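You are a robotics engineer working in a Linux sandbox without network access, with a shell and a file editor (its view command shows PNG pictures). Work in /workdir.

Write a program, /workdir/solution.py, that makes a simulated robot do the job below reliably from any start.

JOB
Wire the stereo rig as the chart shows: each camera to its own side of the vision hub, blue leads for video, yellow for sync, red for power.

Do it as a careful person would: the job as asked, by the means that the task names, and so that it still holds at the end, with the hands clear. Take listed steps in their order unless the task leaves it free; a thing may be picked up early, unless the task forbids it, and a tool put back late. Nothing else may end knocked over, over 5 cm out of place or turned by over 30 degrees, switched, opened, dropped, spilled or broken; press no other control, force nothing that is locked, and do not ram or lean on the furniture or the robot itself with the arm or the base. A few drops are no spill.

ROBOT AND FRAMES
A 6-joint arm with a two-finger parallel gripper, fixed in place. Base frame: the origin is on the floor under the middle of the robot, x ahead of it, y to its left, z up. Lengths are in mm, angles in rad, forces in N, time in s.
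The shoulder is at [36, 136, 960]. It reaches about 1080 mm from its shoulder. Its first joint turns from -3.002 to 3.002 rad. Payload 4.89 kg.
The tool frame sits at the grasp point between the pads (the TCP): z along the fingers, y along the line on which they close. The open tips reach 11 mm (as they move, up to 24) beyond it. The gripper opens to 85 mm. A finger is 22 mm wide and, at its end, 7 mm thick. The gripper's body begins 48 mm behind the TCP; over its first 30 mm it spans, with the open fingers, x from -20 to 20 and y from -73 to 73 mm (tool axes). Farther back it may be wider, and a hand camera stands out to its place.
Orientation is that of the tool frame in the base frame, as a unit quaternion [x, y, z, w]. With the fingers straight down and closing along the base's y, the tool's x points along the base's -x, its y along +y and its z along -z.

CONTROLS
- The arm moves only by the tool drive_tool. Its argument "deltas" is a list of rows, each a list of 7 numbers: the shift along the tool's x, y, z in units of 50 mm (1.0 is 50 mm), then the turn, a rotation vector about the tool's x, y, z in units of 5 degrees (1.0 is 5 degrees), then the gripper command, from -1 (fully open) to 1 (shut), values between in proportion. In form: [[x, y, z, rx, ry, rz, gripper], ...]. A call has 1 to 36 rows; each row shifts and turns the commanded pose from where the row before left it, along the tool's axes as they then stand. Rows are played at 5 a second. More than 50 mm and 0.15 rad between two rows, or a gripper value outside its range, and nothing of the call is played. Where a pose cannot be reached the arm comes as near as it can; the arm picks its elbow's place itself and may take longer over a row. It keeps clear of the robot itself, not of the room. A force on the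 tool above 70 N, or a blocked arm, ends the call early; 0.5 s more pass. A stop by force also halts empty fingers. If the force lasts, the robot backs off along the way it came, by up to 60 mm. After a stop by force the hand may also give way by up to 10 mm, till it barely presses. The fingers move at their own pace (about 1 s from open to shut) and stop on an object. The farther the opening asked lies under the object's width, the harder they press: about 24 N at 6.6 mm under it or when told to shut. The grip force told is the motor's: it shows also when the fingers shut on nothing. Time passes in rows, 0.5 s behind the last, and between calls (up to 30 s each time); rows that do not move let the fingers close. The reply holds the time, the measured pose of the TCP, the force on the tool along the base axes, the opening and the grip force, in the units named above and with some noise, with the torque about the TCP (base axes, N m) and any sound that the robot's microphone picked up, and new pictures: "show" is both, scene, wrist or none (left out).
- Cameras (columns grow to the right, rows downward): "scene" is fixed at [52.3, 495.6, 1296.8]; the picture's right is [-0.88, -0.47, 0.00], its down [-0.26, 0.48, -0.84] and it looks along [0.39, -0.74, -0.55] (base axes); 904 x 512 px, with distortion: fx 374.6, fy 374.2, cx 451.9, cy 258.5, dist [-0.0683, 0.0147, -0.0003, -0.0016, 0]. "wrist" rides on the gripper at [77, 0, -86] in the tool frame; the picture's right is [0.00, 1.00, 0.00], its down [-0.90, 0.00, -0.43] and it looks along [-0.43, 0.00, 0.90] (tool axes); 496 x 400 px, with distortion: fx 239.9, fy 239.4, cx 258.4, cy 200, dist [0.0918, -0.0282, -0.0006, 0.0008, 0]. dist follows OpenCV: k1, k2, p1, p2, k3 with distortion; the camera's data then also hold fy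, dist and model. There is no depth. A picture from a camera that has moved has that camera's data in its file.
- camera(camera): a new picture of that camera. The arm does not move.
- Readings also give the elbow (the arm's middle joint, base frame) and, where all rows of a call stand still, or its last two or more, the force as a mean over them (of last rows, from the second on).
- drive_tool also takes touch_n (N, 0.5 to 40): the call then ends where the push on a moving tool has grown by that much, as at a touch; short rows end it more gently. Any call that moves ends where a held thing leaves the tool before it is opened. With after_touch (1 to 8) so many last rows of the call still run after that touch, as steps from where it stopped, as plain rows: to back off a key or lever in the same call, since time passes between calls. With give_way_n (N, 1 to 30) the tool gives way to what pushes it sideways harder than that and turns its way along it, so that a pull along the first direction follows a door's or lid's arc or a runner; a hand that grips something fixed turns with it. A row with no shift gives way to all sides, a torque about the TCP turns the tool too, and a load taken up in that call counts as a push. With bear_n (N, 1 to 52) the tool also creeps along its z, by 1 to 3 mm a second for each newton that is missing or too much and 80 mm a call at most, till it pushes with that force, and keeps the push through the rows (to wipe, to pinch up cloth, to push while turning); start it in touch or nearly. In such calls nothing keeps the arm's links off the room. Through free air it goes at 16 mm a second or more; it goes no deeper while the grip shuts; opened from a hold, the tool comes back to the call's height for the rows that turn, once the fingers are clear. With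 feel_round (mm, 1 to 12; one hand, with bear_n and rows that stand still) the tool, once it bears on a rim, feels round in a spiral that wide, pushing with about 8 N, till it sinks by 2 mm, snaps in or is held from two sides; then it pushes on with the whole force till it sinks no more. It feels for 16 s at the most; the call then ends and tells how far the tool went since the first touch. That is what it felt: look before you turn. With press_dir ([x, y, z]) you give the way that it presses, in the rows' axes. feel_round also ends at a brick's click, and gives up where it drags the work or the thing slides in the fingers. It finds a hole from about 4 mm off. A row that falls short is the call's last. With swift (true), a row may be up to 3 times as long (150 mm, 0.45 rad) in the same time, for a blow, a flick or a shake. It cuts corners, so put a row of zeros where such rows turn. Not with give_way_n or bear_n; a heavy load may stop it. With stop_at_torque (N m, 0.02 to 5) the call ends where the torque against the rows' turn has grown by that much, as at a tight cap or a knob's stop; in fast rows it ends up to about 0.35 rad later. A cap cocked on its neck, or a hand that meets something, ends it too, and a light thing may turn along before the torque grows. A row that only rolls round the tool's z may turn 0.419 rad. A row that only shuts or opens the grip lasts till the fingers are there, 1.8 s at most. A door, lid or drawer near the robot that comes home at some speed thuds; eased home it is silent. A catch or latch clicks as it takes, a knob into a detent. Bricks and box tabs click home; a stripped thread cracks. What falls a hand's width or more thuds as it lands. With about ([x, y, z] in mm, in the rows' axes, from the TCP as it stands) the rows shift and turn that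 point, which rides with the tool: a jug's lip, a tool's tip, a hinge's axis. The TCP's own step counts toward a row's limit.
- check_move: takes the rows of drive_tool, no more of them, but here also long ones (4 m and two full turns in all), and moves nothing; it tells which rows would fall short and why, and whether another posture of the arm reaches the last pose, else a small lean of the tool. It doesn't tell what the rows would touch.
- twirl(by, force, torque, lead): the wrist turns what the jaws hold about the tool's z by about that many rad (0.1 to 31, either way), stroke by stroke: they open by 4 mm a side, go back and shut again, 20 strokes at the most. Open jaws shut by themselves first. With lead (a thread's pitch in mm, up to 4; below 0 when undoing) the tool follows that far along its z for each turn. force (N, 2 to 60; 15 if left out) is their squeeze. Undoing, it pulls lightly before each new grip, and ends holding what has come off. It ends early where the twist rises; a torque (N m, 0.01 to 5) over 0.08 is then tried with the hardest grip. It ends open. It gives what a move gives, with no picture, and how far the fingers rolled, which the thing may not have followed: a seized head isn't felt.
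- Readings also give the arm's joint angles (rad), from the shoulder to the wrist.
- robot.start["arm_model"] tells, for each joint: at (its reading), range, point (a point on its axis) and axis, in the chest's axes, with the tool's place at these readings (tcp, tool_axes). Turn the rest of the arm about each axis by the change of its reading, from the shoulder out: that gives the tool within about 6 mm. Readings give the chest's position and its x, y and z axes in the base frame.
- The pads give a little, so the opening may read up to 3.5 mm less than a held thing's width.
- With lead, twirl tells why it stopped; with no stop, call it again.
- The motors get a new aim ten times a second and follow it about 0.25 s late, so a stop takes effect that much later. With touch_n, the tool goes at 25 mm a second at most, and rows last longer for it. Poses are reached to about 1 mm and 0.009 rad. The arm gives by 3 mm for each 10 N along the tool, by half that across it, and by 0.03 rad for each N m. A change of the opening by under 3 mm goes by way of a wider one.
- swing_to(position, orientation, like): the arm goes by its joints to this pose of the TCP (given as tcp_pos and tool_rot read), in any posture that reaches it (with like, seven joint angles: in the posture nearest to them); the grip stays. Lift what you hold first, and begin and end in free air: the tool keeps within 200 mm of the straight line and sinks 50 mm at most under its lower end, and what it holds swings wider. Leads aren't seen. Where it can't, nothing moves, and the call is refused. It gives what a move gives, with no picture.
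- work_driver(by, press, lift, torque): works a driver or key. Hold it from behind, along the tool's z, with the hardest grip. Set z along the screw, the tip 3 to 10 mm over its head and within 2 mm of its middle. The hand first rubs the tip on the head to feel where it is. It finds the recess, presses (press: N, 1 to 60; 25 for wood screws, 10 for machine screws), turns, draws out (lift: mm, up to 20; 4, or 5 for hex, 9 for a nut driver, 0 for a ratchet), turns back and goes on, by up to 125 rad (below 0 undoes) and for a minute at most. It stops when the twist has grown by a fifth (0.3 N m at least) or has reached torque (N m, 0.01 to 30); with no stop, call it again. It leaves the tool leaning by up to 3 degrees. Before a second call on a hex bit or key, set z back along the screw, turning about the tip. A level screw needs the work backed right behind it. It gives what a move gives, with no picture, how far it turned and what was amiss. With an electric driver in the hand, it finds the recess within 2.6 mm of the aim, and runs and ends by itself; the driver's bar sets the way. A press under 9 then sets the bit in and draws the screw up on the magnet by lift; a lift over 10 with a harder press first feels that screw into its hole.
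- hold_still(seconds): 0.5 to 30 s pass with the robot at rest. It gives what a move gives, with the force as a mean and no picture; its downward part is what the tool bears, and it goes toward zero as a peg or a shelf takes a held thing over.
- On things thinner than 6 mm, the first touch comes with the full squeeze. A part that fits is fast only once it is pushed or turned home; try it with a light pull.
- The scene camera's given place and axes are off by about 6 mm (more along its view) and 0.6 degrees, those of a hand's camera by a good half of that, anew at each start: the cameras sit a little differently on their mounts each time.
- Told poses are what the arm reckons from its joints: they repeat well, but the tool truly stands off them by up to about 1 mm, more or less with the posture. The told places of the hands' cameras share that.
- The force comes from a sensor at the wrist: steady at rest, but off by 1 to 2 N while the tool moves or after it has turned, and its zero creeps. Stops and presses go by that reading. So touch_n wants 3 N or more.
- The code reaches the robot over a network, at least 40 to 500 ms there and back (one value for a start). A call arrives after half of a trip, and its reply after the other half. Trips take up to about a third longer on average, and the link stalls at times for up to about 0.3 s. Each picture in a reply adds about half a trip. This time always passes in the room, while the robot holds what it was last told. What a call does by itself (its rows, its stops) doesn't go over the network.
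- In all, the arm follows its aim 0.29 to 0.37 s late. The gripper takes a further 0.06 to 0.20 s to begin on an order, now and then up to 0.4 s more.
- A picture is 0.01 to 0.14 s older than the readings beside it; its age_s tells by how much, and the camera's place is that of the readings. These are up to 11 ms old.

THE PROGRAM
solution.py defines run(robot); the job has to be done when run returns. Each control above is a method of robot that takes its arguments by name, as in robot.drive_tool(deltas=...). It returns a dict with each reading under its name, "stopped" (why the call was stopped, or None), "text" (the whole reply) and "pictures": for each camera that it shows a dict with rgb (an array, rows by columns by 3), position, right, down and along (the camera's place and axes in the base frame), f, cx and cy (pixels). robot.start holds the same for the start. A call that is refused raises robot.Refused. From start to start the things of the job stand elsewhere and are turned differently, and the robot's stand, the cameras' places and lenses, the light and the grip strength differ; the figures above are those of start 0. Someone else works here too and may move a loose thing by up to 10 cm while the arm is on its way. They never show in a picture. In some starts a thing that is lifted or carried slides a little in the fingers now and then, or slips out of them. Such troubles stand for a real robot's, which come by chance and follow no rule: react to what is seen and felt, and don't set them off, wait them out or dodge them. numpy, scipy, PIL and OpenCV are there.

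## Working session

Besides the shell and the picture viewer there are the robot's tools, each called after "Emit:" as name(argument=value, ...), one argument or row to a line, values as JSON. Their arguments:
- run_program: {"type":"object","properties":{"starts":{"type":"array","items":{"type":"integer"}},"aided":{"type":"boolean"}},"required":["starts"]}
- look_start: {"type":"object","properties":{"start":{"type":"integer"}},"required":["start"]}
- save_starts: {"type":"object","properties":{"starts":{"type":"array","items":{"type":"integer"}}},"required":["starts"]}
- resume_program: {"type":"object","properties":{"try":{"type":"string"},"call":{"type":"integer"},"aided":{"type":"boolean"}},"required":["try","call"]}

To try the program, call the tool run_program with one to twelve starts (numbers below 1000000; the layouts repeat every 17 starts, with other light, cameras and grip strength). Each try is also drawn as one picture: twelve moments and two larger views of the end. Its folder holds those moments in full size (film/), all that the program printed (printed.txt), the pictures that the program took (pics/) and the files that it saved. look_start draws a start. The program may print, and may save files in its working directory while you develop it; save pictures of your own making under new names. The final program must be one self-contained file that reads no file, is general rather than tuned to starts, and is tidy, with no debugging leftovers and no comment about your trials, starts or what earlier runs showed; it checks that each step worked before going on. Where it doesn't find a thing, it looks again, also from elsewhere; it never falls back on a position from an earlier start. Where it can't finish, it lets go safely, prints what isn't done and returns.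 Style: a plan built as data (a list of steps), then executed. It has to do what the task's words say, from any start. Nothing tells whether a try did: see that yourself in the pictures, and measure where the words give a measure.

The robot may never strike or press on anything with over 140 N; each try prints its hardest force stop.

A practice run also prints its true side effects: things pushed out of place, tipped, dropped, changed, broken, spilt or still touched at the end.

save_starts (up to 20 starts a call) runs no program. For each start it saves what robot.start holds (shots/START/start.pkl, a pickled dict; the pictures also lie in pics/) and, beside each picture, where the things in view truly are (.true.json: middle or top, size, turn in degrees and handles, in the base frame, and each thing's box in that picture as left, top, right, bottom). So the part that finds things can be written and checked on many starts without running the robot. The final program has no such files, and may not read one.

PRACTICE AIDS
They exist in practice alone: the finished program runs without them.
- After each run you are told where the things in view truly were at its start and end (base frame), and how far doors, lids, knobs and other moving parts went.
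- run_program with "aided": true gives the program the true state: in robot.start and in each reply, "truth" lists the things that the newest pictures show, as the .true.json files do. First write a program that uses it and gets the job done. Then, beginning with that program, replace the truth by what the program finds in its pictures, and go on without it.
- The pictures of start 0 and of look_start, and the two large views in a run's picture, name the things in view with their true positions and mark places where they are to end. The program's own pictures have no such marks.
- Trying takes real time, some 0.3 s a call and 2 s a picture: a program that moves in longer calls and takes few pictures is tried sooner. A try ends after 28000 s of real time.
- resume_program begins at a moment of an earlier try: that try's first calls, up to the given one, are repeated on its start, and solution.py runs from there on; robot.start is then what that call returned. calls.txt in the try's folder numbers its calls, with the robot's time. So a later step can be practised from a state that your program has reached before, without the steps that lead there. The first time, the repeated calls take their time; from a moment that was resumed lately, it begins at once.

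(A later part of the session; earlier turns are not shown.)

View /tmp/e1.png

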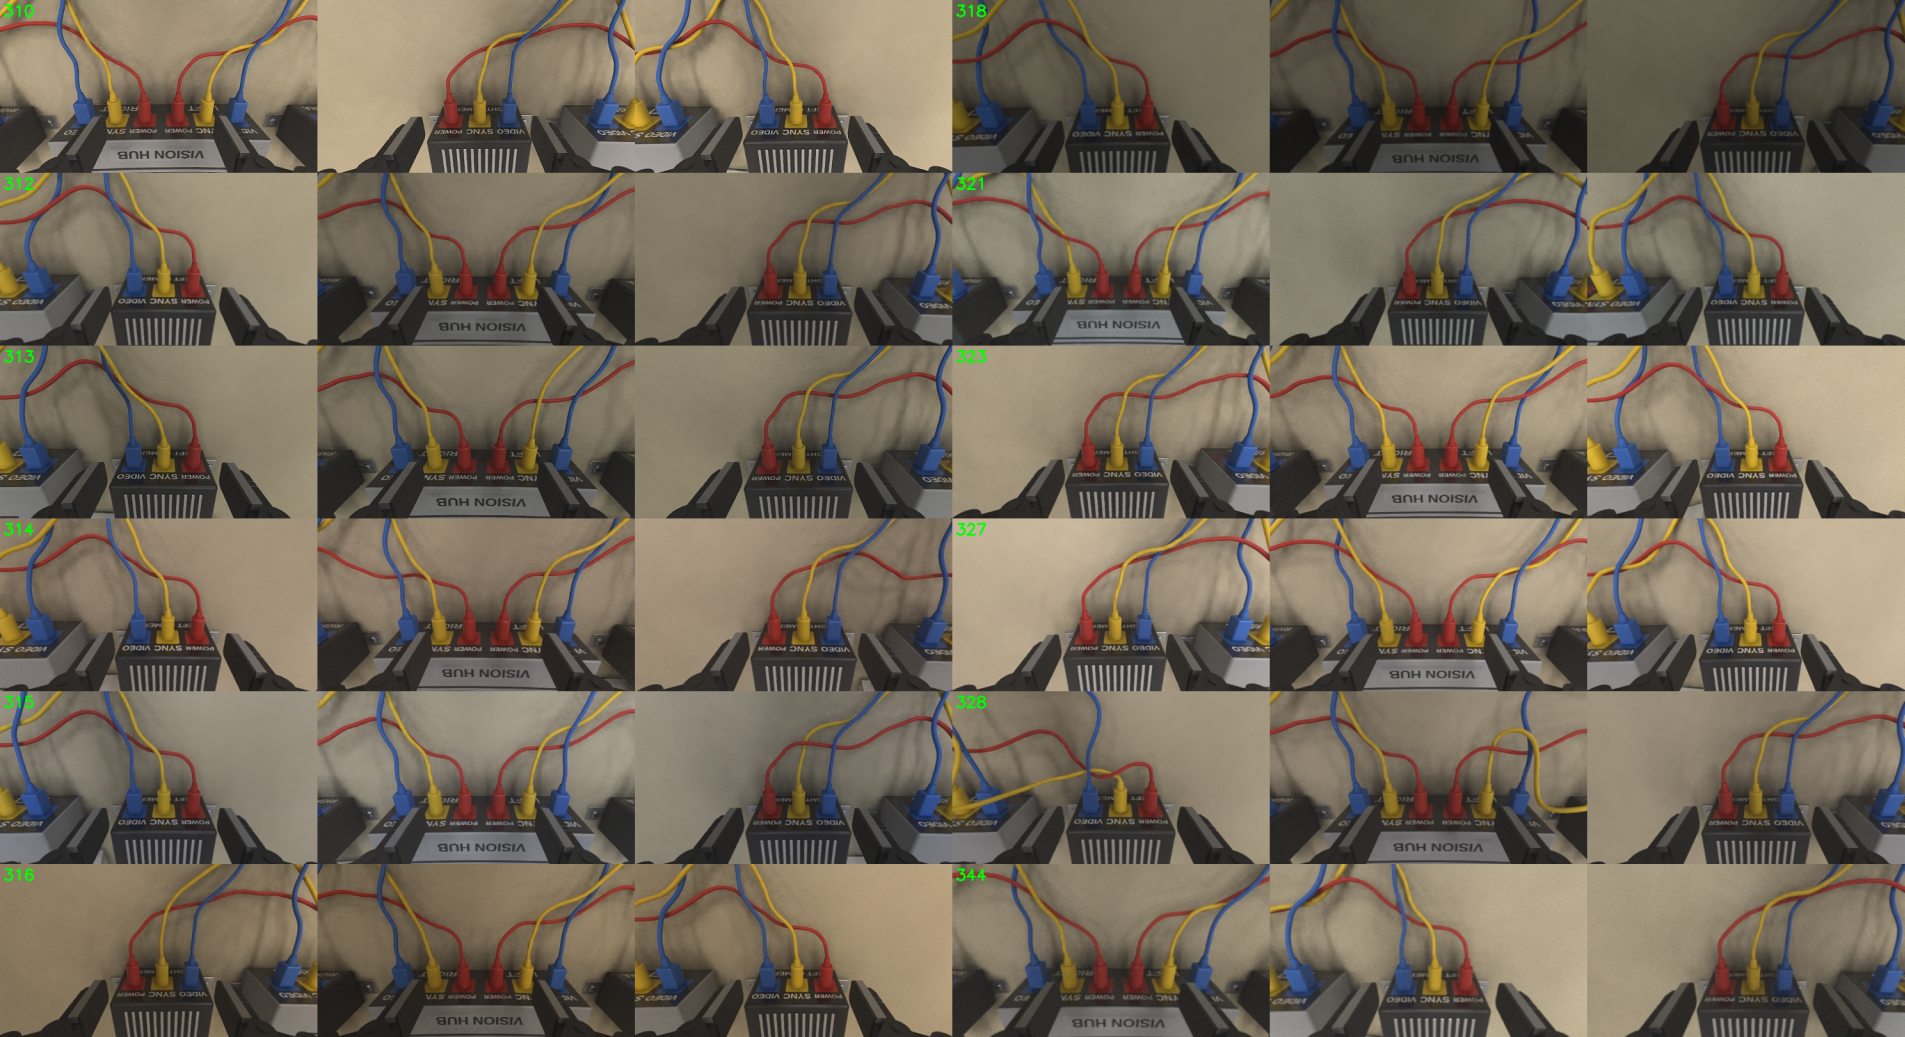

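View /workdir/runs/028_start328/film.png

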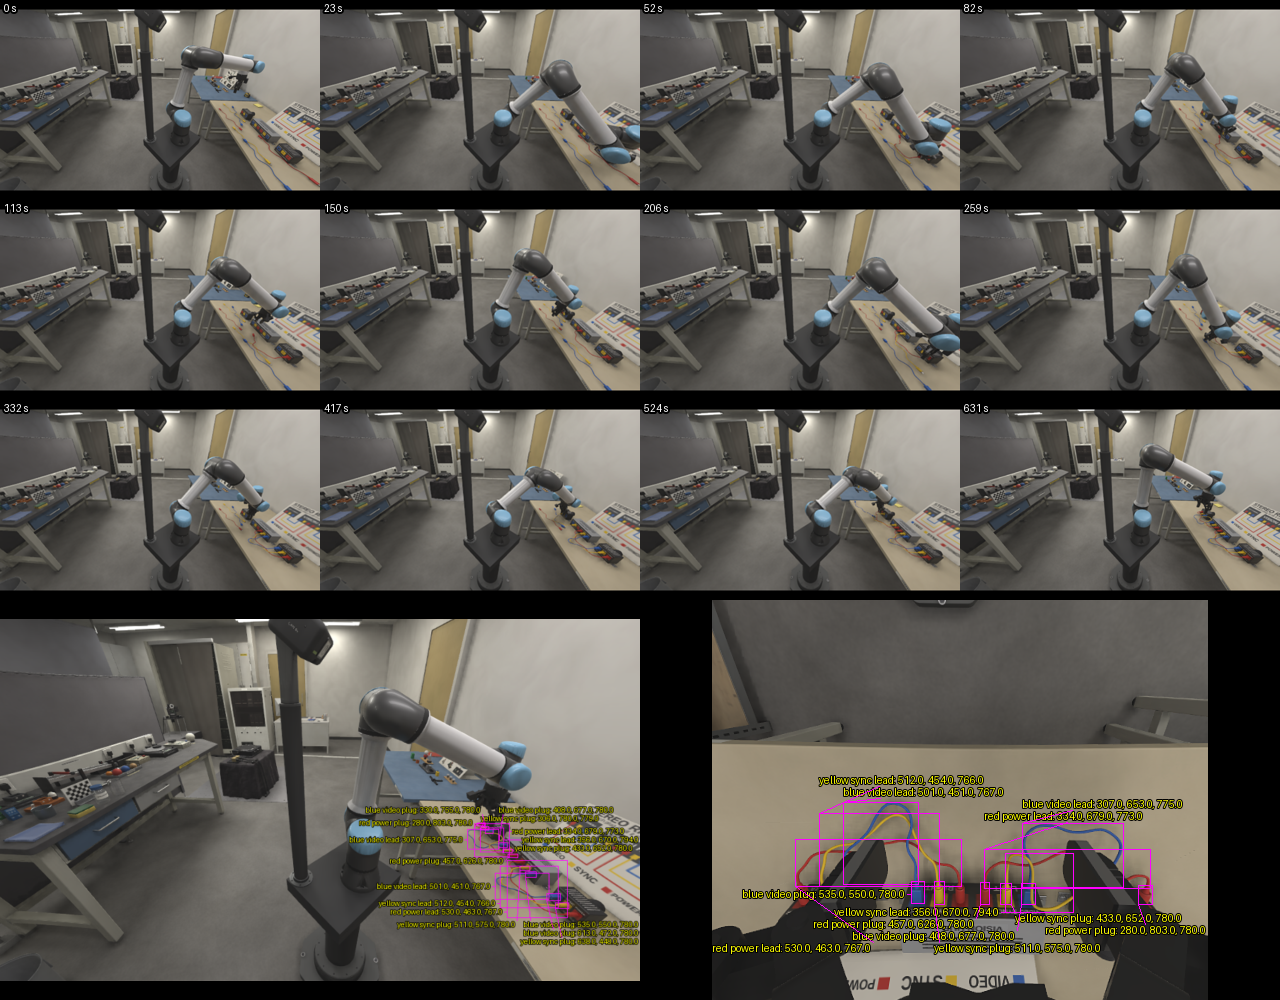

